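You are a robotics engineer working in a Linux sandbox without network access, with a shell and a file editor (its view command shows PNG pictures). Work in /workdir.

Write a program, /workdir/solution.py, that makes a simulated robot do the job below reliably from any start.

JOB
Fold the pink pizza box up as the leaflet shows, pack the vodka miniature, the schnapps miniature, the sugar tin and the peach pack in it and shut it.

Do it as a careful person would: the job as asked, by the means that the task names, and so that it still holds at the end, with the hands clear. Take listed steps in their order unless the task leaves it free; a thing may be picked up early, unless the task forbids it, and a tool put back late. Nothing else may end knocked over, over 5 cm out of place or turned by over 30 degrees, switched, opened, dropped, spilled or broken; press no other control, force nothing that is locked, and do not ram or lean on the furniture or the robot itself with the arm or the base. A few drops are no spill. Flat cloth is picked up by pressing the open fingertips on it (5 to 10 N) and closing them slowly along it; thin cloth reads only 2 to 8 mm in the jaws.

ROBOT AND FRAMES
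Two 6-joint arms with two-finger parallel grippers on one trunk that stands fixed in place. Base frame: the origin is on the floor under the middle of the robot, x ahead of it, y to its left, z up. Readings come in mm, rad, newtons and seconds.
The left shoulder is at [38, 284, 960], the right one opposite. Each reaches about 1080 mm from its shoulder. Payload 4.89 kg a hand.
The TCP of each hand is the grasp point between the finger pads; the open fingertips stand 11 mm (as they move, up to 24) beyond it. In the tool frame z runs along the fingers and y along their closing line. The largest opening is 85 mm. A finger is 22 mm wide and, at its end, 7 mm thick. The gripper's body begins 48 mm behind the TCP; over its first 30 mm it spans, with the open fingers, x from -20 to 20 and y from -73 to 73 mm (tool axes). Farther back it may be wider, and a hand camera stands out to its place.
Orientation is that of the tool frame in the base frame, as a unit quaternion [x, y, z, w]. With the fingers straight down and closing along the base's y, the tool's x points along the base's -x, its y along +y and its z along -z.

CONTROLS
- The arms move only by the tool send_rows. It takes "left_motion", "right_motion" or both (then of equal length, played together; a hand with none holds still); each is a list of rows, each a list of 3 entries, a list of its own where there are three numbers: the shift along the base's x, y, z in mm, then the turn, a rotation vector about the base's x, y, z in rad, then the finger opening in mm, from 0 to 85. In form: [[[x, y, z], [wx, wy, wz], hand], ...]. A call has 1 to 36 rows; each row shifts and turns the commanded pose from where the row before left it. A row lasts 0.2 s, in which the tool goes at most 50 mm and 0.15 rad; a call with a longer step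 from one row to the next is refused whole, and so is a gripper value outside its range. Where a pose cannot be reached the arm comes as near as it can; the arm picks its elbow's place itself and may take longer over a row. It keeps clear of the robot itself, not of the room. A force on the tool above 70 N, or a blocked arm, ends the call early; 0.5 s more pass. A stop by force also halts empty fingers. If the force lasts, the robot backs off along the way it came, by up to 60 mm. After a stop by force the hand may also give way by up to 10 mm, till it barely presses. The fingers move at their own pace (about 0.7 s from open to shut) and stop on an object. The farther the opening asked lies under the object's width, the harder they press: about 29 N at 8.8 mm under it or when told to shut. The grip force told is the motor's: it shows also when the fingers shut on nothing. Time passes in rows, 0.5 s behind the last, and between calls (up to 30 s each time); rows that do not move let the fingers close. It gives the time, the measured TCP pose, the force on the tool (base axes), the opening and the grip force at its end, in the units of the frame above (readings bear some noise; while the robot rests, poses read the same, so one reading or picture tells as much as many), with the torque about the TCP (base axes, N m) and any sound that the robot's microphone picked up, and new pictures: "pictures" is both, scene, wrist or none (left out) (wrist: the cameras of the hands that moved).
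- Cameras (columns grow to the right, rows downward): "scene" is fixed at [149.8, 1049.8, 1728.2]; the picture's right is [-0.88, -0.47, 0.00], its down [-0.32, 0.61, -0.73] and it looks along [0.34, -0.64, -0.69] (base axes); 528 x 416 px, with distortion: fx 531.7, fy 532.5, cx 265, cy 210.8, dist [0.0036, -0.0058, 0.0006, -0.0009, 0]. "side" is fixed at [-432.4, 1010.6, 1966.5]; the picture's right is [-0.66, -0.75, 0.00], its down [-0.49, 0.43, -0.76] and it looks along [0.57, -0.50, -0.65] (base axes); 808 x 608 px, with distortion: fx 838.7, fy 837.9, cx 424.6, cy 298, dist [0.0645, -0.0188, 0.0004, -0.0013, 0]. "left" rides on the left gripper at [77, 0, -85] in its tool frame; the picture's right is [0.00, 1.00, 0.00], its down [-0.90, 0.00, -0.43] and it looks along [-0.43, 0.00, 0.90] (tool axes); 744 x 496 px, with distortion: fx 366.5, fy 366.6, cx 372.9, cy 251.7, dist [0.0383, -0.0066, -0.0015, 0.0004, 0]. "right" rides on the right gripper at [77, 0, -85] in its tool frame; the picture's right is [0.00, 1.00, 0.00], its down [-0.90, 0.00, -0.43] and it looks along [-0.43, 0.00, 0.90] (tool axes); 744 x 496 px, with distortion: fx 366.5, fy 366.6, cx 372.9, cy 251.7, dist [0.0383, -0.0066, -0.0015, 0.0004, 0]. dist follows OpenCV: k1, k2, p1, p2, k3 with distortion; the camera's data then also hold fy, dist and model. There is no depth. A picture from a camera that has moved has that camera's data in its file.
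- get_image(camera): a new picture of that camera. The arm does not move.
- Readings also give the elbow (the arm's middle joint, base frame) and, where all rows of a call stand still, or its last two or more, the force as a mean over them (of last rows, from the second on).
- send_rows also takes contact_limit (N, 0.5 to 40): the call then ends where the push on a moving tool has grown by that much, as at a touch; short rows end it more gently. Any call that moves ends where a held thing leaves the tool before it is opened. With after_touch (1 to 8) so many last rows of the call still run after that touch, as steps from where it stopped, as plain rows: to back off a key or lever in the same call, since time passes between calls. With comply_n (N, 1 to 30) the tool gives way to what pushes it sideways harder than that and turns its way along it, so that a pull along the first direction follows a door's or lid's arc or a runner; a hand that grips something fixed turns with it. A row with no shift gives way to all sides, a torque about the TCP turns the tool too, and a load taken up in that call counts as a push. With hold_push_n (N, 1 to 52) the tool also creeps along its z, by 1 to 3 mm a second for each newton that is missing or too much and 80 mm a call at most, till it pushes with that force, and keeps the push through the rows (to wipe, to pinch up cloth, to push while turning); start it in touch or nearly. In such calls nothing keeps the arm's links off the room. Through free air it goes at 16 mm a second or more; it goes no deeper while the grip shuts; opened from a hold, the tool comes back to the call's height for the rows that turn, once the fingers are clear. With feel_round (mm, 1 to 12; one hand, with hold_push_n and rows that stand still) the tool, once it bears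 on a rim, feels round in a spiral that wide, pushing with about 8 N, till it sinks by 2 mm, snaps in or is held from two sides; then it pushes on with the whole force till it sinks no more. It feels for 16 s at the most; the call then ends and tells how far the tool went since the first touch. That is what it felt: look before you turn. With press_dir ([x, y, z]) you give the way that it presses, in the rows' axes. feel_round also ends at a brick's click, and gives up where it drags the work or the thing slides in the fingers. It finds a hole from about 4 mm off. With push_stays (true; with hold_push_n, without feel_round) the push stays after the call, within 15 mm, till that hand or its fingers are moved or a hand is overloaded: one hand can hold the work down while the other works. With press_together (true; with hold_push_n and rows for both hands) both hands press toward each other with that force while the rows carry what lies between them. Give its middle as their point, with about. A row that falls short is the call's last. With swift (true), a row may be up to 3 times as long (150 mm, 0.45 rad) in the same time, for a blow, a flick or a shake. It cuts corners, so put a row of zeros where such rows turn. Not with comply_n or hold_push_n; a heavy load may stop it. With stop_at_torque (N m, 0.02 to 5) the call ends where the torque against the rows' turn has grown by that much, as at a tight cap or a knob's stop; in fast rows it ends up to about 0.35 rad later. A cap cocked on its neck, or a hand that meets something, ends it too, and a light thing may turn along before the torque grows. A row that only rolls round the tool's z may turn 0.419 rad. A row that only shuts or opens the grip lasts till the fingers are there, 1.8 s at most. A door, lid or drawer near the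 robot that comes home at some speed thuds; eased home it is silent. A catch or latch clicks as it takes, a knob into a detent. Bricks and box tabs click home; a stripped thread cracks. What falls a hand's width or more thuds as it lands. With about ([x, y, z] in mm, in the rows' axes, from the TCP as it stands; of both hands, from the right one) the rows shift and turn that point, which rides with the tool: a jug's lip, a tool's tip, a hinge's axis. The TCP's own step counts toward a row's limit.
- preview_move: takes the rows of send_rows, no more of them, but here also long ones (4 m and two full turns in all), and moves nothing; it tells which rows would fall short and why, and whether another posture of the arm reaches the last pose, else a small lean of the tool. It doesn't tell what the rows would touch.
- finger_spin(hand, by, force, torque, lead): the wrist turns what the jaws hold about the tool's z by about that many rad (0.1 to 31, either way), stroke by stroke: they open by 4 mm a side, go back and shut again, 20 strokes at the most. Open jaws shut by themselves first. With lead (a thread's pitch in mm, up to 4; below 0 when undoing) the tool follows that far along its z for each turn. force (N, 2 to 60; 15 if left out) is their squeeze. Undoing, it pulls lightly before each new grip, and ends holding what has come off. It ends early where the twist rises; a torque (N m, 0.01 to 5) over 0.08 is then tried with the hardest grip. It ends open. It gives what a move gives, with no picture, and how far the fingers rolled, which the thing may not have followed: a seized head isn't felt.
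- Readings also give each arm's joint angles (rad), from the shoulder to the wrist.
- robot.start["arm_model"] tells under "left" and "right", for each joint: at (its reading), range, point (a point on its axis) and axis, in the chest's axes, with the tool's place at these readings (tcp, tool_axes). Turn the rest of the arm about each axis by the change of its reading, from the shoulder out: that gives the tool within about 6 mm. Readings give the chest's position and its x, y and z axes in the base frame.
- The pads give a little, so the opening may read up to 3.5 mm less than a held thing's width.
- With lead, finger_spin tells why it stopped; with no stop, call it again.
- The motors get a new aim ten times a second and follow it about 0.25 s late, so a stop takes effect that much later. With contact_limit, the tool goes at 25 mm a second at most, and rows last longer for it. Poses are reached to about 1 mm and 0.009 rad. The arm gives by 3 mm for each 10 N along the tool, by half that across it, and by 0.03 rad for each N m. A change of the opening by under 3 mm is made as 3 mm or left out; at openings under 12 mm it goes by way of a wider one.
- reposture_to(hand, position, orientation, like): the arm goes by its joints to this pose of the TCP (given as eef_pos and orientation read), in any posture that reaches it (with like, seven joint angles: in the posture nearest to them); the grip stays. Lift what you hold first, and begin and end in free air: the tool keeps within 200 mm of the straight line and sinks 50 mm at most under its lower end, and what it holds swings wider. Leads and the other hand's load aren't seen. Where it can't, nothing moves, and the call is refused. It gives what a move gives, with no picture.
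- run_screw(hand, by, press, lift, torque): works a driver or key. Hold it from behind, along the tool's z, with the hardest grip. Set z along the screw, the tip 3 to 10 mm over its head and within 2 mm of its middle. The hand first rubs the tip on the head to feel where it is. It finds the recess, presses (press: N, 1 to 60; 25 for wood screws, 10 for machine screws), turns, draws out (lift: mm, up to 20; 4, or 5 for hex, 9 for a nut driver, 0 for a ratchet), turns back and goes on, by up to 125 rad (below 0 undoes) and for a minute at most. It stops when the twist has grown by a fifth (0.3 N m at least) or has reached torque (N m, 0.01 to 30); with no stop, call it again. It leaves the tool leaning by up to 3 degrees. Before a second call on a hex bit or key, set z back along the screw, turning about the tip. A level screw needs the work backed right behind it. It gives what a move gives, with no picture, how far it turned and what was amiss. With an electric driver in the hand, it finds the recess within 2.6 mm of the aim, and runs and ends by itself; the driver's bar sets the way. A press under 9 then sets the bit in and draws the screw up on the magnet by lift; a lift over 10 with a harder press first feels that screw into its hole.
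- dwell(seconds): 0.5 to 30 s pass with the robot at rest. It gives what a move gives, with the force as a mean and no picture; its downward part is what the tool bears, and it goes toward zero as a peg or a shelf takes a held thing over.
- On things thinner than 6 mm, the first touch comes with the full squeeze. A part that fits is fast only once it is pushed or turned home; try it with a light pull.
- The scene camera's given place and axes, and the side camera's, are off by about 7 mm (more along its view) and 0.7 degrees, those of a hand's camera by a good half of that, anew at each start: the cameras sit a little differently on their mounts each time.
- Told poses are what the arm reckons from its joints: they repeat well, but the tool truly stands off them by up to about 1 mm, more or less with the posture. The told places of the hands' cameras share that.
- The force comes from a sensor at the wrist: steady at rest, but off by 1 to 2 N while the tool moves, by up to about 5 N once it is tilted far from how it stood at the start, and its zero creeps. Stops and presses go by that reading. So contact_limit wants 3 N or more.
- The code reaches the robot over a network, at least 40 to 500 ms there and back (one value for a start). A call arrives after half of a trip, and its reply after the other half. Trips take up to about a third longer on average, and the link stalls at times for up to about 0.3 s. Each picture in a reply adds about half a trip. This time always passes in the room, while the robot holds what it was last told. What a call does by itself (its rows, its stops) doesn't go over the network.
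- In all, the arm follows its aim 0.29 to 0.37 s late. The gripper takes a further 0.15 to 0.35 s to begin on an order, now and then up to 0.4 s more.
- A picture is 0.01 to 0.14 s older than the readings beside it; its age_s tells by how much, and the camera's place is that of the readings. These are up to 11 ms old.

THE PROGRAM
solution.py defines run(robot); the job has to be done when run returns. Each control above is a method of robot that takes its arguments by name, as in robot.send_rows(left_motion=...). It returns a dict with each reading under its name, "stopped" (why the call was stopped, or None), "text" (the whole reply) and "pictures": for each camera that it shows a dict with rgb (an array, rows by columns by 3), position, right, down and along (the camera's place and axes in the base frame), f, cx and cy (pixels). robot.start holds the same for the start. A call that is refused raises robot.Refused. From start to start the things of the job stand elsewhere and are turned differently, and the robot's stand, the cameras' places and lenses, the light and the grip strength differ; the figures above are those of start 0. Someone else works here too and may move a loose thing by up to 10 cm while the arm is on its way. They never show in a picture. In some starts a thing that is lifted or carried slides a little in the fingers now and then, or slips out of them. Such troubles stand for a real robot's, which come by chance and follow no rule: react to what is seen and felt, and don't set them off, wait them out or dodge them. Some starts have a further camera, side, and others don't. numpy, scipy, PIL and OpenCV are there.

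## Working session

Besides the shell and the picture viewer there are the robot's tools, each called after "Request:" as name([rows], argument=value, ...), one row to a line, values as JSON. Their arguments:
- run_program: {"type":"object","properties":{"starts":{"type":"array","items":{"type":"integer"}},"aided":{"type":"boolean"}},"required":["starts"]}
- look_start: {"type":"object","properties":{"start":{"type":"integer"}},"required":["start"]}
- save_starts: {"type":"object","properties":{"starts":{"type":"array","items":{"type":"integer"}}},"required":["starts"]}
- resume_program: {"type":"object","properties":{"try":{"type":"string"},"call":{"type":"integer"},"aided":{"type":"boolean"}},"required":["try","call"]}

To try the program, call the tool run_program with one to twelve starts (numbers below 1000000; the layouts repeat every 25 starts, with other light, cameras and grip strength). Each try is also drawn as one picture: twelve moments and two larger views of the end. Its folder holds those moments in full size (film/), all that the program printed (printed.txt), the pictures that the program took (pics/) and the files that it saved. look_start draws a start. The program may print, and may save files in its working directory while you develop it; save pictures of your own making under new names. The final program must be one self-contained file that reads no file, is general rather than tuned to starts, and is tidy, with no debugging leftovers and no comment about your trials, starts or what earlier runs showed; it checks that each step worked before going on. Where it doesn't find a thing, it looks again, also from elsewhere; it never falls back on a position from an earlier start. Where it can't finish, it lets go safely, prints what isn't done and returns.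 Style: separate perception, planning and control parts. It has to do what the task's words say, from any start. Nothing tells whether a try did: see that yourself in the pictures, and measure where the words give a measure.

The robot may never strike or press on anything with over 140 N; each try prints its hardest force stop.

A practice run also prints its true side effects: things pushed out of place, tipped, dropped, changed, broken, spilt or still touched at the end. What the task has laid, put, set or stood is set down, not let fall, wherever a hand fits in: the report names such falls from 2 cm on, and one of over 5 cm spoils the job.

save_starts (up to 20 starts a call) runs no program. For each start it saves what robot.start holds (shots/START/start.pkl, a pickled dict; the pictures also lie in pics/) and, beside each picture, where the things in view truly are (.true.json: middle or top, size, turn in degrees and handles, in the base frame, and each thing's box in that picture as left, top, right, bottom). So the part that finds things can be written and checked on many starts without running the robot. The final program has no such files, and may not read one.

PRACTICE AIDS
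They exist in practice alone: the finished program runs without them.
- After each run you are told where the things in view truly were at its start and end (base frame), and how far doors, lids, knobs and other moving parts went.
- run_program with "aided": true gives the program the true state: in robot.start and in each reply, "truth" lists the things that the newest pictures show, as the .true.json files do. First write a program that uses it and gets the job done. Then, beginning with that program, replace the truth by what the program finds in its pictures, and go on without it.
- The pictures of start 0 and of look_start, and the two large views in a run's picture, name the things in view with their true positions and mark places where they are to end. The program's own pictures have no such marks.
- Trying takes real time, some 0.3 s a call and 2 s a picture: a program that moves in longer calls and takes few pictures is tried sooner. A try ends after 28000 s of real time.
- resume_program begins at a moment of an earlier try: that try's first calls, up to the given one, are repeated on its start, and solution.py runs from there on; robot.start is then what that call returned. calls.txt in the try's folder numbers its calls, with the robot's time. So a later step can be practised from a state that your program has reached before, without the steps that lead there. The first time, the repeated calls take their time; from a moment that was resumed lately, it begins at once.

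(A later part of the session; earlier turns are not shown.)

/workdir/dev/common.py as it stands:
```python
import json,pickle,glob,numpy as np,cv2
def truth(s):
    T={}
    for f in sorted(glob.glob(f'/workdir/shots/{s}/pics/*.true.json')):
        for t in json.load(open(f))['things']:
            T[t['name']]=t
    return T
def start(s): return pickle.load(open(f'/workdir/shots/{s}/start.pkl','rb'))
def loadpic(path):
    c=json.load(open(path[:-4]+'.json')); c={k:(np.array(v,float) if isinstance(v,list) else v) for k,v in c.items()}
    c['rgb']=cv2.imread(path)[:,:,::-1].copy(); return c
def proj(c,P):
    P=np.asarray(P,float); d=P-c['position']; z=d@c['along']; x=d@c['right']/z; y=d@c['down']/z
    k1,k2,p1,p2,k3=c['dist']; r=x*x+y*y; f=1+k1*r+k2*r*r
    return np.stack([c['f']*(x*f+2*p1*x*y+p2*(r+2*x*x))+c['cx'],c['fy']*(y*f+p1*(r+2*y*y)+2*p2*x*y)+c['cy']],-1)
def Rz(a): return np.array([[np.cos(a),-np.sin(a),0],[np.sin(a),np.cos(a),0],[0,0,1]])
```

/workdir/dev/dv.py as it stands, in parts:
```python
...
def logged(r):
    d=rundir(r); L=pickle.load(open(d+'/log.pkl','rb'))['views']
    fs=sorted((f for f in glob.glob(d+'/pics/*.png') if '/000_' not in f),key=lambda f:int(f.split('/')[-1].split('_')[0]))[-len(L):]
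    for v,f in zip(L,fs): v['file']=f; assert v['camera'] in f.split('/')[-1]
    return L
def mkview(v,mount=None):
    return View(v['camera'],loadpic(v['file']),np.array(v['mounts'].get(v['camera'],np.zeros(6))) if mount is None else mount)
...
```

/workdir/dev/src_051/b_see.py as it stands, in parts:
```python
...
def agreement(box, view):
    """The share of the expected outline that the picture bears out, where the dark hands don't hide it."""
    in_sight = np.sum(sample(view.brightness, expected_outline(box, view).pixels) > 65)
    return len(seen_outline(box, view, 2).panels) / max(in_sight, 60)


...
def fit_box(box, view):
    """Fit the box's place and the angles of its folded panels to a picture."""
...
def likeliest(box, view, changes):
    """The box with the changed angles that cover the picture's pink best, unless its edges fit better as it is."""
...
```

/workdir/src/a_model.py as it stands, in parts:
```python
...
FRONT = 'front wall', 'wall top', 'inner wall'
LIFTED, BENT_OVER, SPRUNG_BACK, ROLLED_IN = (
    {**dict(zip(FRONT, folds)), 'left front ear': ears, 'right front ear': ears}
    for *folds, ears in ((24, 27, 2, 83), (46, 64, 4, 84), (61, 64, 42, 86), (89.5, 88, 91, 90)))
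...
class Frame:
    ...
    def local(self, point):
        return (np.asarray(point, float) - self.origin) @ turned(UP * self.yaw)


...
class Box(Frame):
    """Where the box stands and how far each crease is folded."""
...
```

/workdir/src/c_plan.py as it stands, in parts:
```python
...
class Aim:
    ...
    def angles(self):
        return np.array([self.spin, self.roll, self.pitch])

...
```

```bash
cd /workdir && cat src/b_see.py
```

```text
# ======================================================================================
# Perception
# ======================================================================================

class View:
    """A picture with its camera.  mount is the camera's error: a shift and a turn in its own axes."""

    def __init__(self, camera, picture, mount=np.zeros(6)):
        self.camera = camera
        self.mount = mount
        self.rgb = cv2.GaussianBlur(np.asarray(picture['rgb'], np.float32), (0, 0), 0.8)
        self.told_position = np.array(picture['position'], float)
        self.told_axes = Rotation.from_matrix(np.c_[picture['right'], picture['down'], picture['along']]).as_matrix()
        self.focal = np.array([picture['f'], picture.get('fy', picture['f'])])
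        self.centre = np.array([picture['cx'], picture['cy']])
        self.distortion = picture.get('dist', [0] * 5)
        red, green, blue = np.moveaxis(self.rgb, 2, 0)
        glare = np.maximum(green - 150, 0) / 1000       # overexposed card turns white
        pinkness = (red + blue - 2 * green) / (red + blue + 2 * green + 80) + glare
        self.pinkness = cv2.morphologyEx(pinkness, cv2.MORPH_CLOSE, cv2.getStructuringElement(cv2.MORPH_ELLIPSE, (9, 9)))
        self.brightness = self.rgb.max(axis=2)

    def pose(self, mount=None):
        mount = self.mount if mount is None else mount
        return self.told_position + self.told_axes @ mount[:3], self.told_axes @ turned(mount[3:])

    def project(self, points, mount=None):
        position, axes = self.pose(mount)
        local = (points - position) @ axes
        x, y = np.moveaxis(np.clip(local[..., :2] / np.maximum(local[..., 2:], 1), -20, 20), -1, 0)
        k1, k2, p1, p2, k3 = self.distortion
        r2 = np.minimum(x * x + y * y, 2.5)
        radial = 1 + r2 * (k1 + r2 * (k2 + r2 * k3)) + 2 * (p1 * y + p2 * x)
        return np.stack([x * radial + p2 * r2, y * radial + p1 * r2], -1) * self.focal + self.centre

    def on_level(self, pixels, height):
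        """Where the pixels' rays meet a level plane."""
        position, axes = self.pose()
        plain = cv2.undistortPoints(((pixels - self.centre) / self.focal)[:, None], np.eye(3), np.array(self.distortion, float))
        rays = np.c_[plain[:, 0], np.ones(len(plain))] @ axes.T
        return position + rays * (height - position[2]) / np.minimum(rays[:, 2:], -0.05)

    def from_above(self, image, points):
        """The image resampled at a grid of points of the room; NaN where the picture ends."""
        pixels = self.project(points).astype(np.float32)
        return cv2.remap(image, pixels, None, cv2.INTER_LINEAR, borderValue=(np.nan,) * 4)


def sample(image, pixels):
    return map_coordinates(image, [pixels[..., 1], pixels[..., 0]], order=1, cval=np.nan)


def level_grid(centre, half, cell):
    """A square, level grid of points: rows run along y, columns along x."""
    x, y = np.meshgrid(*[np.arange(-half, half + cell / 2, cell)] * 2)
    return centre + np.stack([x, y, np.zeros_like(x)], -1)


def rim_points(spacing=5.0):
    """Points along the rims of all panels: panel numbers, places, directions, and which lie on creases."""
    numbers, places, directions = [], [], []
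    for number, panel in enumerate(PANELS.values()):
        corners = [vec(x, y, CARD / 2) for x, y in panel.outline]
        for a, b in zip(corners, corners[1:] + corners[:1]):
            length = np.linalg.norm(b - a)
            count = int(length / spacing)
            for k in range(1, count):
                numbers.append(number)
                places.append(a + (b - a) * k / count)
                directions.append((b - a) / length)
    owners = [sum(abs(cv2.pointPolygonTest(np.float32(panel.outline), place[:2], True)) < 0.1 for panel in PANELS.values())
              for place in places]
    return np.array(numbers), np.array(places), np.array(directions), np.array(owners) > 1


RIM = rim_points()
Outline = namedtuple('Outline', 'panels points pixels normals')


def silhouette(box, view):
    mask = np.zeros(view.pinkness.shape, np.uint8)
    for panel, (rotation, shift) in zip(PANELS.values(), box.frames()):
        corners = np.array([(x, y, z) for x, y in panel.outline for z in (0, CARD)]) @ rotation.T + shift
        cv2.fillConvexPoly(mask, cv2.convexHull(np.round(view.project(corners) * 8).astype(np.int32)), 1, shift=3)
    return mask.astype(np.float32)


def expected_outline(box, view):
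    """The rim points that should part card from background in the picture, with outward normals."""
    numbers, places, directions, on_crease = RIM
    rim = box.carry(numbers, np.array([places, places + directions, places + UP]))
    middle, ahead, upper = view.project(rim)
    normals = (ahead - middle)[:, ::-1] * [1, -1]
    normals /= np.linalg.norm(normals, axis=1, keepdims=True) + 1e-9
    mask = silhouette(box, view)
    step = sum(sample(mask, middle - k * normals) - sample(mask, middle + k * normals) for k in (5, 9)) / 2
    normals *= np.sign(np.nan_to_num(step))[:, None]
    seen_face = np.sign(np.sum((rim[2] - rim[0]) * (view.pose()[0] - rim[0]), axis=1))
    outer_face = np.sign(np.sum((upper - middle) * normals, axis=1))
    points = places + np.outer(np.where(on_crease, outer_face, seen_face), UP * CARD / 2)       # cut edges are not pink
    keep = np.abs(step) > 0.95
    numbers, points = numbers[keep], points[keep]
    return Outline(numbers, points, view.project(box.carry(numbers, points)), normals[keep])


def seen_outline(box, view, span):
    """The expected outline, moved onto the card's edge where one shows within span pixels."""
    expected = expected_outline(box, view)
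    offsets = np.arange(-span - 4, span + 4.1, 0.5)
    lines = expected.pixels[:, None] + offsets[:, None] * expected.normals[:, None]
    along = expected.normals[:, None, ::-1] * [1, -1]
    profiles = np.mean([sample(view.pinkness, lines + k * along) for k in (-2, 0, 2)], axis=0)
    profiles = np.minimum(profiles, 0.13)
    slopes = np.nan_to_num(-gaussian_filter1d(profiles, 2.0, axis=1, order=1))
    best = 8 + np.argmax(slopes[:, 8:-8], axis=1)
    rows = np.arange(len(best))
    before, peak, after = (slopes[rows, best + k] for k in (-1, 0, 1))
    shift = offsets[best] + 0.25 * (after - before) / np.maximum(2 * peak - before - after, 1e-9)
    inside, outside = profiles[rows, best - 8], profiles[rows, best + 8]
    keep = ((peak >= np.maximum(before, after)) & (inside > 0.04) & (inside - outside > 0.035)
            & (sample(view.brightness, lines[rows, best + 8]) > 50))
    pixels = expected.pixels + shift[:, None] * expected.normals
    return Outline(expected.panels[keep], expected.points[keep], pixels[keep], expected.normals[keep])


def outline_errors(box, view, outline, mount=None):
    pixels = view.project(box.carry(outline.panels, outline.points), mount)
    return np.sum((pixels - outline.pixels) * outline.normals, axis=1)


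def agreement(box, view):
    """The share of the expected outline that the picture bears out, where the dark hands don't hide it."""
    in_sight = np.sum(sample(view.brightness, expected_outline(box, view).pixels) > 65)
    return len(seen_outline(box, view, 2).panels) / max(in_sight, 60)


def prior(deviations):
    """The deviations as many small errors, which a robust loss does not discount."""
    return np.repeat(deviations, 100) / 10


def fit_box(box, view):
    """Fit the box's place and the angles of its folded panels to a picture."""
    free = [name for name, angle in box.angles.items() if angle]
    scales = np.array([3, 3, 1] + [5] * len(free), float)

    def changed(x):
        dx, dy, dyaw, *folds = x * scales
        moved = replace(box, origin=box.origin + vec(dx, dy), yaw=box.yaw + dyaw)
        return moved.folded({name: box.angles[name] + fold for name, fold in zip(free, folds)})

    def errors(x, outline):
        return np.concatenate([prior(x), outline_errors(changed(x), view, outline)])

    x = np.zeros(len(scales))
    for span in (14, 7, 3):
        outline = seen_outline(changed(x), view, span)
        x = least_squares(errors, x, args=(outline,), loss='cauchy', f_scale=span / 4, max_nfev=15).x
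    return changed(x)


def calibrate(box, views, height_doubt):
    """Fit the flat blank's place, the table's height and each camera's mount to several views."""
    cameras = sorted({view.camera for view in views})
    scales = np.array([30, 30, height_doubt, 10] + ([2.5] * 3 + [0.25] * 3) * len(cameras))

    def changed(x):
        values = x * scales
        return (replace(box, origin=box.origin + values[:3], yaw=box.yaw + values[3]),
                dict(zip(cameras, values[4:].reshape(-1, 6))))

    def errors(x, outlines):
        moved, mounts = changed(x)
        return np.concatenate([3.3 * prior(x)] + [outline_errors(moved, view, outline, mounts[view.camera])
                                                  for view, outline in zip(views, outlines)])

    x = np.zeros(len(scales))
    for span in (20, 10, 5, 3):
        outlines = [seen_outline(changed(x)[0], view, span) for view in views]
        x = least_squares(errors, x, args=(outlines,), loss='soft_l1', f_scale=span / 4, max_nfev=15).x
        for view in views:
            view.mount = changed(x)[1][view.camera]
    return changed(x)


def search_box(box, views, half, turns, cell=5.0):
    """The place within half of the box's present one, turned by one of turns, that best fits the pictures."""
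    radius = 380
    grid = level_grid(box.origin, half + radius, cell)
    slopes = np.zeros(grid.shape[:2] + (2,), np.float32)
    for view in views:
        pinkness = view.from_above(np.clip(view.pinkness, 0, 0.11), grid)
        slopes += np.nan_to_num(np.stack(np.gradient(pinkness), -1))
    slopes = cv2.GaussianBlur(slopes, (0, 0), 1.2)
    eye = views[0].pose()[0]
    shadows = []
    for panel, (rotation, shift) in zip(PANELS.values(), box.frames()):
        rays = np.array([vec(x, y) for x, y in panel.outline]) @ rotation.T + shift - eye
        shadows.append(eye + rays * (box.origin[2] - eye[2]) / np.minimum(rays[:, 2:], -20) - box.origin)
    found = []
    for turn in turns:
        shape = np.zeros((int(2 * radius / cell) + 1,) * 2, np.uint8)
        for shadow in shadows:
            corners = ((shadow @ turned(UP * turn).T)[:, :2] + radius) / cell
            cv2.fillPoly(shape, [np.round(corners * 8).astype(np.int32)], 1, shift=3)
        template = np.stack(np.gradient(shape.astype(np.float32)), -1)
        _, score, _, (column, row) = cv2.minMaxLoc(cv2.matchTemplate(slopes, template, cv2.TM_CCORR))
        found.append((score, column * cell - half, row * cell - half, turn))
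    _, dx, dy, turn = max(found)
    return replace(box, origin=box.origin + vec(dx, dy), yaw=box.yaw + turn)


def relocate(box, view):
    """The box where the picture shows it, also if it has been moved a long way."""
    rough = search_box(box, [view], 130, range(-30, 31, 3))
    near, far = fit_box(box, view), fit_box(search_box(rough, [view], 40, range(-6, 7, 2)), view)
    return far if agreement(far, view) > agreement(near, view) + 0.2 else near


def likeliest(box, view, changes):
    """The box with the changed angles that cover the picture's pink best, unless its edges fit better as it is."""
    evidence = np.clip((view.pinkness - 0.05) / 0.03, -1, 1) * (view.brightness > 60)

    def merit(change):
        surprise = sum(abs(angle - box.angles.get(name, 0)) for name, angle in change.items())
        return np.sum(silhouette(box.folded(change), view) * evidence) - 10 * surprise

    change = max([{}, *changes], key=merit)
    if not change:
        return box
    return max(box.folded(change), box, key=lambda each: agreement(fit_box(each, view), view))


def find_wall(views, centre, cell=4.0):
    """The wall at the table's right end: the line about centre where beige turns into grey."""
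    grid = level_grid(centre, 400, cell)
    slopes = np.zeros(grid.shape)
    for view in views:
        red, green, blue = np.moveaxis(view.rgb, 2, 0)
        plain = (view.brightness > 50) & (np.abs(red - green) < 0.2 * green)
        warmth = np.where(plain, (red + green - 2 * blue) / (red + green + 2 * blue + 1), np.nan)
        by_y, by_x = np.gradient(cv2.GaussianBlur(view.from_above(warmth, grid), (7, 7), 1.5))
        slopes[..., :2] += np.clip(np.nan_to_num(np.stack([by_x, by_y], -1)), -0.02, 0.02)
    found = []
    for azimuth in range(60, 170):
        normal = heading(azimuth)
        steps, edges = np.histogram((grid - centre) @ normal, np.arange(-300, 301, cell), weights=slopes @ normal)
        steps = gaussian_filter1d(steps, 1.0)
        found.append((steps.min(), azimuth, centre @ normal + edges[steps.argmin()] + cell / 2))
    _, azimuth, offset = min(found)
    return Wall(heading(azimuth), offset)


def patches(view):
    """Contours and hues of the patches that stand out from the grey table or from the pink card."""
    grey = (view.brightness > 60) & (view.rgb.min(axis=2) > 0.75 * view.brightness) & (view.pinkness < 0.04)
    cast = np.median(view.rgb[grey], axis=0) if grey.any() else np.ones(3)
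    balanced = view.rgb * cast.mean() / cast
    red, green, blue = np.moveaxis(balanced, 2, 0)
    redness = (red - np.minimum(green, blue)) / (red + 30) * (red > 45)
    yellowness = (green - blue) / (red + 30)
    masks = [redness > 0.11, redness > 0.2, (redness > 0.15) & (red > 100)]
    masks += [(redness > 0.11) & (yellowness + redness / 4 > level) for level in (0.07, 0.12)]
    for level in range(150, 241, 15):       # the tin's lid is bright, and white where it glares
        masks += [red > level, (red > level) | (redness > 0.11)]
    for mask in masks:
        mask = cv2.morphologyEx(mask.astype(np.uint8), cv2.MORPH_CLOSE, np.ones((3, 3), np.uint8))
        for contour in cv2.findContours(mask, cv2.RETR_LIST, cv2.CHAIN_APPROX_SIMPLE)[0]:
            pixels, area = contour[:, 0].astype(float), cv2.contourArea(contour)
            whole = pixels.min() > 1 and np.all(pixels < np.array(mask.shape[::-1]) - 2)
            if whole and area > max(300, 0.85 * cv2.contourArea(cv2.convexHull(contour))):
                inside = cv2.drawContours(np.zeros_like(mask), [contour], 0, 1, cv2.FILLED)
                hue, saturation, value = rgb_to_hsv(*cv2.mean(balanced, inside)[:3])
                if saturation > 0.04 and value > 0.8 * cast.mean():
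                    yield pixels, (hue * 360 + 180) % 360 - 180


def fit_thing(name, view, pixels, table):
    """The thing's pose that best explains a contour, and the misfit that remains."""
    directions = np.array([heading(azimuth) for azimuth in range(0, 360, 10)]).T
    eye = view.pose()[0]
    contour = view.on_level(pixels, table + 10)
    (x, y), (width, length), turn = cv2.minAreaRect(contour[:, :2].astype(np.float32))
    if not (35 < min(width, length) and max(width, length) < 130):
        return np.inf, None

    def errors(pose):
        rays = Frame(vec(*pose[:2], table), pose[2]).place(GOODS[name].hull) - eye
        shadow = eye + rays * (table + 10 - eye[2]) / rays[:, 2:]
        return np.max(shadow @ directions, axis=0) - np.max(contour @ directions, axis=0)

    fit = min((least_squares(errors, [x, y, turn + quarter], max_nfev=12) for quarter in range(0, 360, 90)),
              key=lambda fit: fit.cost)
    return np.sqrt(np.mean(fit.fun ** 2)), Thing(vec(*fit.x[:2], table), fit.x[2], name)


def find_things(view, table, ignored):
    """The goods that show whole in the picture, by name, but for those at the ignored places."""
    fits = [fit_thing(name, view, pixels, table) for pixels, hue in patches(view)
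            for name, kind in GOODS.items() if kind.hues[0] <= hue < kind.hues[1]]
    return {thing.name: thing for misfit, thing in sorted(fits, key=lambda fit: -fit[0])
            if misfit < 2.2 and all(np.linalg.norm(thing.origin - place) > 25 for place in ignored)}
```

```bash
cd /workdir && ls runs | tail -8 && cut -c1-210 runs/053_start32/log.txt | head -90
```

```text
051_start42
051_start44
051_start46
051_start47
051_start48
051_start49
052_start32
053_start32
127 312s roll_down_test:1<_main:7 R[0.5 -204.9 38.8] p5 g0.0 F[-0.3 0. 0.2] err[0.8 0.5 0.2]-0.2 LS=87 RS=85 LFE=83 RFE=81 LBE=-22 RBE=-16 FW=20 WT=33 IW=1 vodk[-306. -412. 10.]y8t0 schn[-252. -285. 10.]y8t0 su
128 320s roll_down_test:1<_main:7 R[-0.1 -61.1 61.2] p-0 g0.0 F[-0.3 0.3 5. ] err[0.8 0.5 0.2]-0.2 LS=86 LFE=96 RFE=99 FW=91 WT=67 IW=10
129 322s roll_down_test:1<_main:7 R[-0.1 -60.5 57.6] p-0 g0.0 F[-1.1 0.1 4.8] err[0.8 0.5 0.2]-0.2 LS=87 RS=86 WT=73
130 329s roll_down_test:1<_main:7 R[0.1 -81.4 51. ] p0 g54.7 F[-1.7 1.6 3.9] err[0.8 0.5 0.2]-0.2 LS=89 RS=89 LFE=93 RFE=93 FW=87 WT=87
131 330s grip:3<roll_down_test:2 R[0.3 -81. 48.8] p0 g48.4 F[-1. 1.9 3.6] err[0.8 0.5 0.2]-0.2 LFE=89 RFE=89 FW=84 WT=91 IW=11
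132 332s roll_down_test:2<_main:7 R[-0.6 -87.5 75.5] p1 g48.1 F[0.1 -0.6 0.6] err[0.8 0.5 0.2]-0.2 FW=81 WT=67 IW=4
133 334s roll_down_test:2<_main:7 R[0.5 -88. 175.3] p4 g48.1 F[-0.1 0.2 -0.4] err[0.8 0.5 0.2]-0.2 RS=88 LFE=86 RFE=85 FW=51 WT=50 IW=1
134 337s roll_down:7<_main:8 R[0.6 -205.3 38.6] p5 g0.0 F[0.3 0.3 0. ] err[0.8 0.5 0.2]-0.2
135 344s roll_down:9<_main:8 R[-0.1 -61.3 55.8] p-0 g0.0 F[0.4 -1. 2. ] err[0.8 0.5 0.2]-0.2 LFE=90 RFE=95 FW=90 WT=80 IW=6
136 351s roll_down:10<_main:8 R[-0.3 -82.1 49.7] p-0 g54.4 F[-1.7 0.7 3.8] err[0.8 0.5 0.2]-0.2 RS=89 LFE=89 RFE=89 FW=84 WT=91 IW=9
137 358s roll_down:11<_main:8 R[-0. -83.5 20.3] p-0 g20.9/25 F[1. 3.4 6. ] err[0.8 0.5 0.2]-0.2 LS=90 RS=90 FW=89 WT=96 IW=64
138 360s grip:3<roll_down_out:1 R[0.5 -83.5 21.5] p0 g30.8 F[0.2 2.2 2.7] err[0.8 0.5 0.2]-0.2 WT=95 IW=56
139 361s roll_down_out:1<_main:8 R[-0.8 -87.8 74.5] p0 g30.4 F[0.6 0.5 -0.2] err[0.8 0.5 0.2]-0.2 LS=89 RS=88 LFE=87 RFE=86 FW=52 WT=56 IW=33
140 363s view_from:1<look:2 R[-0. -110.1 130. ] p3 g30.4 F[0. 0.4 0. ] err[0.8 0.5 0.2]-0.2
141 0s view_from:2<look:2 PIC right err[0.8 0.5 0.2]-0.2
   # roll_down look 52.19109550052699
142 368s park:9<clear_hands:3 R[-451.5 -50.2 200.4] p0 g84.8 F[0.5 0.2 0.2] err[0.8 0.3 0.2]-0.2
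143 372s park:9<clear_hands:3 L[95.5 493.3 202.5] p0 g85.1 F[-0.5 -0.3 -0.3] err[0.8 0.3 0.2]-0.2
   # lock cpu 1
144 376s view_from:1<find_box:3 L[-0.3 45.1 120.1] p25 g0.0 F[-1.1 -0.2 0.4] err[0.8 0.3 0.2]-0.2
145 0s view_from:2<find_box:3 PIC left err[0.8 0.3 0.2]-0.2
146 378s view_from:1<find_box:3 L[-0.3 44.8 119. ] p25 g0.0 F[-1.3 -0.1 0.2] err[0.8 18.9 0.2]-0.0
147 0s view_from:2<find_box:3 PIC left err[0.8 18.9 0.2]-0.0
148 380s hold:5<lock_front:1 L[0.4 45.2 9.8] p25 g0.0 F[-1.1 -0.7 0.1] err[2.2 17. 0.2]-0.0
149 382s press:2<hold:7 L[0.3 45. 7.2] p26 g0.0 F[-7.2 5.6 41. ] err[2.2 17. 0.2]-0.0
150 384s press:2<hold:9 L[0.3 45.1 7.3] p26 g0.0 F[-4.2 -1. 40.1] err[2.2 17. 0.2]-0.0
151 388s roll_down:4<lock_front:5 R[0. -90. 28.4] p0 g84.8 F[0.6 0.3 0. ] err[2.2 17. 0.2]-0.0
152 396s roll_down:11<lock_front:5 R[0.3 -65.5 16.4] p-0 g55.3 F[-0.2 -0.1 -0.8] err[2.2 17. 0.2]-0.0 RS=86 LFE=88 RFE=87 FW=70
153 400s roll_down:11<lock_front:5 R[0.5 -85. 19.6] p0 g45.2/20 F[-1.5 -2. 0.8] err[2.3 17.1 0.2]-0.1 LS=88 LFE=87 RFE=86 FW=59 WT=42 IW=48
154 402s grip:3<roll_down:12 R[0.1 -84.7 19.3] p-0 g48.1 F[0.6 0.4 -0.4] err[2.3 17.1 0.2]-0.1 LFE=86 RFE=84 FW=52 WT=45 IW=33
155 405s roll_down:13<lock_front:5 R[0.5 -87.9 74.7] p0 g48.1 F[0.4 -0. -0.2] err[2.3 17.1 0.2]-0.1
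156 409s park:9<clear_hands:3 R[-450.1 -34.5 199.6] p0 g85.1 F[0.6 0. -0.6] err[2.3 17.1 0.2]-0.1
157 413s park:9<clear_hands:3 L[96.3 510. 201.9] p0 g85.1 F[0.1 -0. 0.3] err[2.3 17.2 0.2]-0.1
158 417s view_from:1<find_box:3 L[-1.1 45. 119.9] p25 g0.0 F[-1.1 -0.2 0.2] err[2.3 17.1 0.2]-0.1
159 0s view_from:2<find_box:3 PIC left err[2.3 17.1 0.2]-0.1
160 419s view_from:1<find_box:3 L[-0.1 44.7 120. ] p25 g0.0 F[-1.1 -0.1 0.3] err[2.3 17.1 0.2]-0.1
161 0s view_from:2<find_box:3 PIC left err[2.3 17.1 0.2]-0.1
162 421s view_from:1<find_box:3 L[0.7 45.3 179.7] p25 g0.0 F[-1. -0.2 -0.5] err[2.3 17.1 0.2]-0.1
163 0s view_from:2<find_box:3 PIC left err[2.3 17.1 0.2]-0.1
164 424s hold:5<lock_front:1 L[-0.7 45.1 9.4] p25 g0.0 F[-0.9 -0.4 0.6] err[-0.2 27.5 0.2]+0.1
165 426s press:2<hold:7 L[-0.9 44.8 7.3] p26 g0.0 F[-6.4 5.6 39.3] err[-0.2 27.5 0.2]+0.1
166 428s press:2<hold:9 L[-0.9 44.8 7.4] p26 g0.0 F[-3.5 -0.3 40.3] err[-0.2 27.5 0.2]+0.1
167 432s roll_down:4<lock_front:5 R[-0. -91.3 28.2] p0 g85.1 F[0.3 0.3 0.2] err[-0.2 27.5 0.2]+0.1
168 440s roll_down:11<lock_front:5 R[0.7 -67.3 21.3] p-0 g56.9/5 F[-0.8 -5.2 6.7] err[-0.2 27.5 0.2]+0.1 RS=86 WT=41 IW=26
169 444s roll_down:11<lock_front:5 R[0.9 -87.5 22.2] p0 g16.7/4 F[0.9 -6.3 8.7] err[-0. 27.7 0.2]-0.0 LS=88 RFE=84 WT=37 IW=4
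170 446s pinch_front:2<lock_front:6 R[0.8 -82.4 27.5] p0 g11.2/30 F[-3.4 2.2 15.5] err[-0. 27.7 0.2]-0.0 RS=84 RFE=85 FW=63 WT=31 IW=-5
171 448s press:2<press:1 R[1.1 -84.3 26.7] p0 g11.5/32 F[-0. 13.6 7.1] err[-0.2 27.5 0.2]+0.1 FW=60 WT=38 IW=2
172 450s press:2<press:1 R[0.9 -85.8 26.1] p-0 g12.1/33 F[0.8 18.9 3.3] err[0.2 26.5 0.2]+0.1 RFE=84 FW=58 WT=40
173 452s press:2<press:1 R[1.2 -89.8 25.8] p-0 g12.4/35 F[2.2 23.8 -2.9] err[0.5 24.1 0.2]+0.2 FW=56 WT=42
174 454s press:2<press:1 R[0.6 -97. 26.1] p-1 g12.4/36 F[0.2 25.1 -7.3] err[0.2 21.1 0.2]-0.1 LFE=85 RFE=82 FW=50 WT=48
175 456s press:2<press:1 R[0.6 -96.1 28.5] p-0 g11.2/30 F[-0.5 5.2 5.1] err[0.4 21.3 0.2]-0.0 LS=87 FW=52 WT=45
176 459s grip:3<pinch_front:8 R[0.6 -94.1 30.7] p-0 g30.4 F[0.3 0.3 0.5] err[0.2 21.4 0.2]-0.1 RS=83 FW=52 WT=44 IW=8
177 460s pinch_front:9<lock_front:6 R[0.4 -88.4 75.7] p1 g30.4 F[0.2 0.4 -0.5] err[0.4 21.8 0.2]-0.1
178 462s view_from:1<look:2 R[-0.2 -110.4 130.4] p4 g30.4 F[0.5 0.2 -0.3] err[0.4 22.1 0.2]-0.2
179 0s view_from:2<look:2 PIC right err[0.4 22.1 0.2]-0.2
180 464s press_tabs_home:2<lock_front:7 R[-0.2 -85.9 80.5] p2 g0.0 F[0.5 -0.2 0.9] err[-0.9 28.8 0.2]-0.5 LFE=83 RFE=81 FW=44 WT=57 IW=15
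181 466s press_tabs_home:3<lock_front:7 R[0. -86.2 55.8] p2 g0.0 F[-0.5 -0. 2. ] err[-1.1 29.1 0.2]-0.3 LFE=83 FW=36 WT=77 IW=27
182 469s press:2<press:1 R[0.7 -87.6 25.1] p2 g0.0 F[1.7 -3.1 5.4] err[-1. 29.2 0.2]-0.2 LS=90 RS=90 LFE=97 RFE=97 FW=13 WT=117 IW=37
183 473s park:9<clear_hands:3 R[-452.8 -17.4 198.1] p-0 g85.1 F[0.4 0.5 -0.4] err[-0.7 29.5 0.2]-0.1 LS=88 RS=87 LFE=83 RFE=81 FW=36 WT=62 IW=16
184 477s park:9<clear_hands:3 L[92. 527. 201.1] p-0 g85.1 F[0.2 0.2 0. ] err[-2. 34.1 0.2]-0.4
185 481s view_from:1<find_box:3 L[0. 44.8 120.2] p25 g0.0 F[-0.9 -0.1 0. ] err[-2. 34.2 0.2]-0.4
186 0s view_from:2<find_box:3 PIC left err[-2. 34.2 0.2]-0.4
187 483s view_from:1<find_box:3 L[0.2 45.5 119.4] p25 g0.0 F[-0.9 -0.3 -0.4] err[-1.3 62.4 0.2]-0.0
188 0s view_from:2<find_box:3 PIC left err[-1.3 62.4 0.2]-0.0
189 486s hold:5<lock_front:1 L[-0.6 45. 9.5] p25 g0.0 F[-0.9 -0.5 0.4] err[0.1 57.3 0.2]-0.0
190 488s press:2<hold:7 L[-0.3 44.7 7.3] p26 g0.0 F[-7.2 4.8 40.6] err[0.3 56.8 0.2]+0.3
191 489s press:2<hold:9 L[-0.5 44.7 7.3] p26 g0.0 F[-2.9 1.3 39.5] err[0.3 56.8 0.2]+0.3
192 494s roll_down:4<lock_front:5 R[0.3 -90.5 29. ] p1 g85.1 F[0.1 0.6 0.3] err[0.3 56.8 0.2]+0.3
193 502s roll_down:11<lock_front:5 R[0.2 -65.4 16.7] p-0 g54.7 F[0.1 0.3 -0.5] err[0.4 57. 0.2]+0.2 FW=31
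194 506s roll_down:11<lock_front:5 R[0.5 -84.6 17.7] p1 g16.0 F[0.2 1.1 0.7] err[0.4 57. 0.2]+0.2 FW=19
195 508s pinch_front:2<lock_front:6 R[0.7 -83. 18.9] p1 g3.6/36 F[1.1 3.8 0. ] err[0.4 57. 0.2]+0.2 FW=18 WT=64 IW=9
196 510s press:2<press:1 R[0.7 -82.8 19.3] p1 g3.2/37 F[1.8 7.8 -2. ] err[0.3 56.8 0.2]+0.3 IW=8
197 512s press:2<press:1 R[0.6 -82.8 18.9] p1 g3.2/35 F[5.5 1.2 1.6] err[0.3 56.8 0.2]+0.3 WT=67 IW=6
198 514s grip:3<pinch_front:8 R[0.9 -82.8 19.5] p1 g30.1 F[-0.1 0.4 0.2] err[0.3 56.8 0.2]+0.3 FW=26 WT=62 IW=8
199 516s pinch_front:9<lock_front:6 R[-0.1 -87.8 75.6] p2 g30.1 F[0.2 0.3 -0.8] err[0.3 56.8 0.2]+0.3 FW=29 WT=58
200 517s view_from:1<look:2 R[-0.1 -110.1 130.5] p5 g30.1 F[-0.2 0.4 -0.5] err[0.3 56.8 0.2]+0.3 WT=56
201 0s view_from:2<look:2 PIC right err[0.3 56.8 0.2]+0.3
202 519s press_tabs_home:2<lock_front:7 R[0.1 -85.8 79.1] p1 g0.0 F[-0.2 0.5 0.2] err[5.3 59.7 0.2]-0.2
203 521s press_tabs_home:3<lock_front:7 R[0.5 -86.2 56.6] p1 g0.0 F[0.2 0.6 0.1] err[5.3 59.7 0.2]-0.2 FW=30 IW=9
204 524s press:2<press:1 R[0.2 -89.1 8.9] p1 g0.0 F[0.7 -6.1 3.7] err[5.5 59.8 0.2]-0.3 FW=-0 WT=102 IW=20
205 528s park:9<clear_hands:3 R[-447.5 9.2 198.6] p0 g84.8 F[0.2 0.3 -0.6] err[5.5 59.8 0.2]-0.3 FW=20 WT=62 IW=16
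206 532s park:9<clear_hands:3 L[99.5 553.2 201.6] p0 g85.1 F[0. 0.3 -0.1] err[5.1 60.2 0.2]-0.4
207 536s view_from:1<find_box:3 L[-0.8 44.8 119.3] p25 g0.0 F[-1.4 -0.1 -0.2] err[5.1 60.3 0.2]-0.4 RFE=81
208 0s view_from:2<find_box:3 PIC left err[5.1 60.3 0.2]-0.4
209 539s hold:5<lock_front:1 L[0.7 44.3 10. ] p25 g0.0 F[-1. -0.7 0. ] err[2.7 63.5 0.2]-0.0
210 541s press:2<hold:7 L[0.7 44.1 7.2] p26 g0.0 F[-7.5 6.3 40.9] err[2.8 63.4 0.2]+0.1
211 543s press:2<hold:9 L[0.7 44.1 7.3] p26 g0.0 F[-2.3 -0.9 39. ] err[2.8 63.4 0.2]+0.1
212 547s roll_down:4<lock_front:5 R[1. -89.5 28.3] p0 g84.8 F[0.4 0.3 0.1] err[2.8 63.4 0.2]+0.1
213 555s roll_down:11<lock_front:5 R[-0.5 -65.3 16.7] p0 g54.7 F[0.2 0.5 0. ] err[2.8 63.4 0.2]+0.1
214 559s roll_down:11<lock_front:5 R[-0.1 -83.7 16.6] p0 g16.0 F[0.9 3.2 -0.7] err[2.8 63.4 0.2]+0.1 FW=16 WT=57 IW=15
```

```bash
cd /workdir && cat dev/dry.py | head -80; cat dev/lk.sh; cat dev/ed.py
```

```text
from dv import *
import dv,sys
from scipy.spatial.distance import cdist
W=pickle.load(open('/workdir/dev/walls.pkl','rb'))
def spheres(hand,tcp,R,w):
    sp,ro,pi=tool_angles(R); aim=Aim(tcp,sp,w,None,ro,pi); aim=aim.shifted(R@aim.tip()); side=1 if hand=='left' else -1
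    S=SHOULDERS[hand]; e=forearm_end(hand,aim); d=e-S; D=np.linalg.norm(d); n=heading(azimuth_of(d)+90); up=np.cross(d/D,n)
    a=(425**2-392**2+D*D)/(2*D); el=S+d/D*a+up*np.sqrt(max(425**2-a*a,0)); o=-side*n; z=R[:,2]; wr=tcp-242*z; j5=e+134*o; l=(wr-j5)/100
    C=[(S+138*o,el+138*o,56),(el+160*o,el-10*o,58),(el,e,42),(e-5*o,j5,42),(j5-20*l,wr,42),(wr-20*z,tcp-110*z,42),(tcp-70*z+(46+w/10)*R[:,1],tcp-70*z-(46+w/10)*R[:,1],19),(tcp+R@vec(77,25,-95),tcp+R@vec(77,-25,-95),20)]
    C+=[(aim.point+s*(w/2+5)*R[:,1]-8*z,aim.point+s*(w/2+12)*R[:,1]-50*z,12) for s in(1,-1)]
    j6=np.degrees(np.arctan2(np.cross(-l,R[:,0])@-z,-l@R[:,0]))
    return np.concatenate([np.c_[np.linspace(p,q,k),[r]*k,[i]*k] for i,(p,q,r) in enumerate(C) for k in[int(np.linalg.norm(p-q)/25)+2]]),D,j6
NAMES='upper elbow fore w1 w2 w3 knuck cam fing fing'.split()
class Fake:
    def __init__(s,i):
        s.start=start(i); s.i=i; s.st={h:[np.array(s.start[h+'_eef_pos']),Rotation.from_quat(s.start[h+'_orientation']).as_matrix(),85.] for h in HANDS}; s.worst={}; s.t=0
        s.sp={h:spheres(h,*s.st[h])[0] for h in HANDS}
        t=truth(i)['pink pizza box']; s.box=Box(vec(*t['centre'][:2],740),t['yaw'])
    def rec(s,k,v,what):
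        if v<s.worst.get(k,(1e9,))[0]: s.worst[k]=(round(v),what)
    def reply(s,text='',stopped=None):
        o=dict(text=text+'\nheard: click, click',stopped=stopped)
        for h,(p,R,w) in s.st.items(): o.update({h+'_eef_pos':p,h+'_orientation':Rotation.from_matrix(R).as_quat(),h+'_force':np.zeros(3),h+'_grip_width':max(w,2),h+'_finger_force':20*(sys._getframe(1).f_locals.get('tag','').startswith(('pack>','make_room>grip')) and not 'see_th' in sys._getframe(1).f_locals['tag'] and w!=36)})
        return o
    def dwell(s,seconds): s.t+=seconds; return s.reply()
    def send_rows(s,**kw):
        f=sys._getframe(1); names=[]
        while f:
            if f.f_code.co_name not in('move','travel','<module>','<listcomp>'): names.append(f"{f.f_code.co_name}:{f.f_lineno-f.f_code.co_firstlineno}")
            f=f.f_back
        tag=names[-1].split(':')[0]+'>'+'<'.join(names[:2]); full=s.title+'>'+names[0]
        for h in HANDS:
            rows=kw.get(h+'_motion',[]); st=s.st[h]; other=HANDS[h=='left']
            if kw.get('contact_limit')==3: rows=rows[:len(rows)//2]
            for k,(d,w,g) in enumerate(rows):
                assert np.linalg.norm(d)<=50 and np.linalg.norm(w)<=.15 and 0<=g<=85,(tag,d,w,g)
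                st[0]=st[0]+d; st[1]=Rotation.from_rotvec(w).as_matrix()@st[1]; st[2]=g; s.t+=.2
                if k%2 and k<len(rows)-1: continue
                a,D,j6=spheres(h,*st); s.sp[h]=a; b=s.sp[other]
                M=cdist(a[:,:3],b[:,:3])-a[:,3:4]-b[:,3]; u,v=np.unravel_index(M.argmin(),M.shape)
                s.rec('arm '+s.title,M.min(),f'{full} {h[0]}{NAMES[int(a[u,4])]}-{NAMES[int(b[v,4])]}')
                s.rec('reach',(816-D)*4,full); s.rec('j6',(175-abs(j6))*3,full); s.rec('near',D-170,full)
                s.rec('wall',(a[:,:3]@W[s.i][0]-W[s.i][1]-a[:,3]).min()+10,full)
        s.t+=.75
        return s.reply('as much as was asked','x') if kw.get('contact_limit',9)<5 else s.reply()

def one(i):
    f=Fake(i); b=Bench(f); T=truth(i); out=[]
    b.view=lambda c:None; b.arms.holds=lambda h:sys._getframe(1).f_code.co_name!='park'
    def look(h,a,ch=(),slack=0): b.travel(h,[a]); return b.box.angles
    b.look=look; b.find_box=look; b.box_seen_in_place=lambda:False; ft=b.fingertips; b.fingertips=lambda h:sys._getframe(1).f_locals['aim'].point if 'aim' in sys._getframe(1).f_locals else ft(h)
    things={n:Thing(vec(*T[n]['centre'][:2],740),T[n]['yaw']+90,n) for n in GOODS}
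    dv.find_things=lambda *a:dict(things); dv.find_wall=lambda *a:Wall(*W[i])
    def sl(bench,thing,shift): SL(bench,thing,shift); things[thing.name]=bench.things[thing.name]; out.append(f'SLIDE {thing.name[:4]} {shift[:2]}')
    dv.slide=sl
    def ap(bench,name): r=AP(bench,name); things.pop(name); out.append(f'p{r[0].pitch}'); return r
    dv.approach=ap
    def ml(bench): bench.travel("right",[LID_LOOKOUT]); return bench.box.angles["lid"]+bench.box.angles["back wall"]
    dv.measure_lid=ml
    dv.search_box=lambda *a:f.box; dv.calibrate=lambda *a:(replace(f.box,origin=f.box.origin.copy()),{}); dv.agreement=lambda *a:1
    try:
        for f.title,step,*args in STEPS: step(b,*args); b.clear_hands()
    except Failure as e: out.append(f'FAIL {f.title} {e}')
    return f"{i} {round(f.t)} {' '.join(out)} {[(k.split()[0],)+v for k,v in f.worst.items() if v[0]<16]}"
SL=dv.slide; AP=dv.approach
from multiprocessing import Pool
for r in Pool(4).imap(one,[int(x) for x in sys.argv[1:]] or range(25)): print(r)
#!/bin/bash
grep "lift_front:[4-9]\|roll_down\|pinch_front\|press_tabs\|heard\|Error\|Failure" /workdir/runs/$1/log.txt | head -${2:-24} | sed -E 's/ [0-9]+s / /; s/<lock_front:[0-9]//; s/err[^]]*\][-+][0-9.]+//; s/\[.stopped in row ([0-9]+) \((left|right) hand\): (.{22})[^]]*\]/STOP\1 \3/' | cut -c1-160
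def sub(f,a,b):
    s=open('/workdir/src/'+f).read(); assert s.count(a)==1,(f,a,s.count(a)); open('/workdir/src/'+f,'w').write(s.replace(a,b))
def between(f,a,b,new):
    s=open('/workdir/src/'+f).read(); i=s.index(a); j=s.index(b,i) if b else len(s); open('/workdir/src/'+f,'w').write(s[:i]+new+s[j:])
```

```bash
cd /workdir/dev && cat dv.py; cat t_look.py | head -40
```

```text
import sys,glob,pickle,json
sys.path.insert(0,'/workdir/dev')
from common import *
for f in sorted(glob.glob('/workdir/src/*.py')): exec(compile(open(f).read(),f,'exec'))
np.set_printoptions(precision=1,suppress=True,linewidth=200)
def rundir(r): return '/workdir/runs/'+r if '_' in r else sorted(glob.glob('/workdir/runs/'+r+'*'))[-1]
def logged(r):
    d=rundir(r); L=pickle.load(open(d+'/log.pkl','rb'))['views']
    fs=sorted((f for f in glob.glob(d+'/pics/*.png') if '/000_' not in f),key=lambda f:int(f.split('/')[-1].split('_')[0]))[-len(L):]
    for v,f in zip(L,fs): v['file']=f; assert v['camera'] in f.split('/')[-1]
    return L
def mkview(v,mount=None):
    return View(v['camera'],loadpic(v['file']),np.array(v['mounts'].get(v['camera'],np.zeros(6))) if mount is None else mount)
def draw(view,box,span=3):
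    im=np.clip(view.rgb[:,:,::-1],0,255).astype('u1').copy()
    for p in expected_outline(box,view).pixels: cv2.circle(im,tuple(int(round(x)) for x in p),1,(0,255,255),-1)
    for p in seen_outline(box,view,span).pixels: cv2.circle(im,tuple(int(round(x)) for x in p),1,(255,0,0),-1)
    return im
def sheet(ims,cols,W,labels=None):
    Hh=W*2//3; out=[]
    for i,im in enumerate(ims):
        k=min(W/im.shape[1],Hh/im.shape[0]); im=cv2.resize(im,None,fx=k,fy=k,interpolation=cv2.INTER_AREA)[:Hh,:W]
        c=np.zeros((Hh,W,3),'u1'); c[:im.shape[0],:im.shape[1]]=im
        if labels: cv2.putText(c,str(labels[i]),(4,14),0,0.45,(0,255,0))
        out.append(c)
    while len(out)%cols: out.append(np.zeros((Hh,W,3),'u1'))
    cv2.imwrite('/workdir/dev/m.png',np.vstack([np.hstack(out[i:i+cols]) for i in range(0,len(out),cols)]))
from dv import *
# t_look.py RUN... : every look view: error of the fit in place and angles
ims=[];lab=[]
SH=lambda n:''.join(w[0] for w in n.split()).upper()
for r in sys.argv[1:]:
  st=pickle.load(open(rundir(r)+'/log.pkl','rb'))['states']
  for v in logged(r):
    if not v['tag'][1:] or not v['tag'][1].startswith('look') or not v['true'] or v['n'] not in st: continue
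    w=mkview(v); b=Box(np.array(v['origin']),v['yaw'],st[v['n']]['angles']); t=v['true']; f=fit_box(b,w)
    e=f.local(t[0])[:2]; bad={SH(k):(round(a),round(t[2][k])) for k,a in f.angles.items() if k in t[2] and abs(a-t[2][k])>13 and 'ear' not in k}
    if np.abs(e).max()>2.5 or bad:
        print(r[-7:],v['n'],v['tag'][2],v['tag'][-1],f"ag{agreement(f,w):.2f} n{len(seen_outline(f,w,2).panels)} err{e}{t[1]-f.yaw:+.1f}",bad)
        if np.abs(e).max()>3: ims.append(draw(w,f)); lab.append(f"{r[-7:]} {v['n']}")
if ims: sheet(ims[:6],3,560,lab)
```

```bash
cd /workdir/dev && cat > t_front.py <<'EOF'
from dv import *
import time
# t_front.py RUN... : how well the state of the front is measured
STATES=[dict(zip(FRONT,(w,t,i))) for w in range(0,81,10) for t,i in((0,0),(20,0),(40,5),(60,10),(60,40))]+[ROLLED_IN]
def one(r):
  out=[]
  for v in logged(r):
    if not v['tag'][2:] or not v['tag'][1].startswith('look') or not v['true'] or not v['tag'][2].startswith(('lift_front','pinch_front','roll_down_out')): continue
    w=mkview(v); t=v['true']; b=Box(np.array([*t[0][:2],v['origin'][2]]),t[1],v['angles']); t0=time.time()
    f=fit_box(likeliest(b,w,STATES),w)
    out.append(f"{r[-11:]} {v['n']} {v['tag'][2][:6]} ag{agreement(f,w):.2f} err{f.local(t[0])[:2]} fit{[round(f.angles[k]) for k in FRONT]} true{[round(t[2][k]) for k in FRONT]} {time.time()-t0:.1f}s")
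  return out
from multiprocessing import Pool
for o in Pool(4).imap(one,sys.argv[1:]): print('\n'.join(o))
EOF
python3 t_front.py 053_start32 051_start27 051_start32 051_start37 051_start39 051_start40 051_start42 051_start47 051_start48 051_start49
```

```text
053_start32 141 roll_d ag0.98 err[ 0.7 -0.1] fit[52, 46, 45] true[52, 56, 33] 4.1s
053_start32 179 pinch_ ag0.85 err[ 0.1 -1.9] fit[49, 62, 40] true[52, 44, 8] 4.5s
053_start32 201 pinch_ ag0.76 err[0.9 0.3] fit[30, 55, 10] true[29, 56, 8] 2.4s
053_start32 221 pinch_ ag0.74 err[0.6 0.8] fit[15, 70, 10] true[16, 56, 16] 0.6s
051_start27 126 lift_f ag0.86 err[ 0.6 -0.7] fit[33, 20, -2] true[33, 16, 2] 2.8s
051_start27 139 pinch_ ag0.88 err[-0.4  0. ] fit[89, 88, 91] true[90, 77, 102] 1.3s
051_start32 126 lift_f ag0.72 err[0.8 0.5] fit[22, 28, 5] true[20, 33, 1] 1.1s
051_start32 151 pinch_ ag0.82 err[ 0.7 -1.3] fit[29, 51, 2] true[32, 51, -1] 3.7s
051_start32 186 pinch_ ag0.78 err[0.7 0.1] fit[26, 59, 10] true[25, 64, 1] 3.2s
051_start37 126 lift_f ag0.84 err[ 0.7 -0.9] fit[22, 28, 4] true[22, 28, 4] 1.2s
051_start37 140 pinch_ ag0.92 err[-0.7 -0.2] fit[90, 88, 91] true[90, 77, 102] 1.7s
051_start39 126 lift_f ag0.78 err[0.3 1.3] fit[23, 27, 3] true[22, 29, 1] 1.6s
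051_start39 140 pinch_ ag0.86 err[0.2 0.6] fit[89, 88, 91] true[90, 77, 102] 0.9s
051_start40 126 lift_f ag0.84 err[0.7 0.3] fit[23, 27, 3] true[22, 29, 1] 0.9s
051_start40 143 pinch_ ag0.80 err[0.  0.4] fit[90, 88, 91] true[90, 77, 102] 0.9s
051_start42 126 lift_f ag0.87 err[ 1.1 -0.1] fit[20, 28, 5] true[19, 32, 1] 1.2s
051_start42 140 pinch_ ag0.88 err[0.6 0.3] fit[89, 89, 91] true[90, 77, 102] 0.9s
051_start47 126 lift_f ag0.84 err[1.4 1.4] fit[23, 29, 5] true[20, 32, 1] 1.9s
051_start47 141 pinch_ ag0.90 err[0.7 0.2] fit[90, 89, 91] true[90, 77, 102] 1.9s
051_start48 126 lift_f ag0.84 err[ 0.9 -0.5] fit[23, 26, 3] true[23, 28, 1] 1.1s
051_start48 140 pinch_ ag0.90 err[-0.  -0.2] fit[90, 88, 91] true[90, 77, 102] 1.4s
051_start49 126 lift_f ag0.89 err[-0.   0.8] fit[19, 33, -1] true[19, 30, 1] 2.9s
051_start49 140 pinch_ ag0.85 err[-0.4  0.8] fit[89, 88, 91] true[90, 77, 102] 0.4s
```

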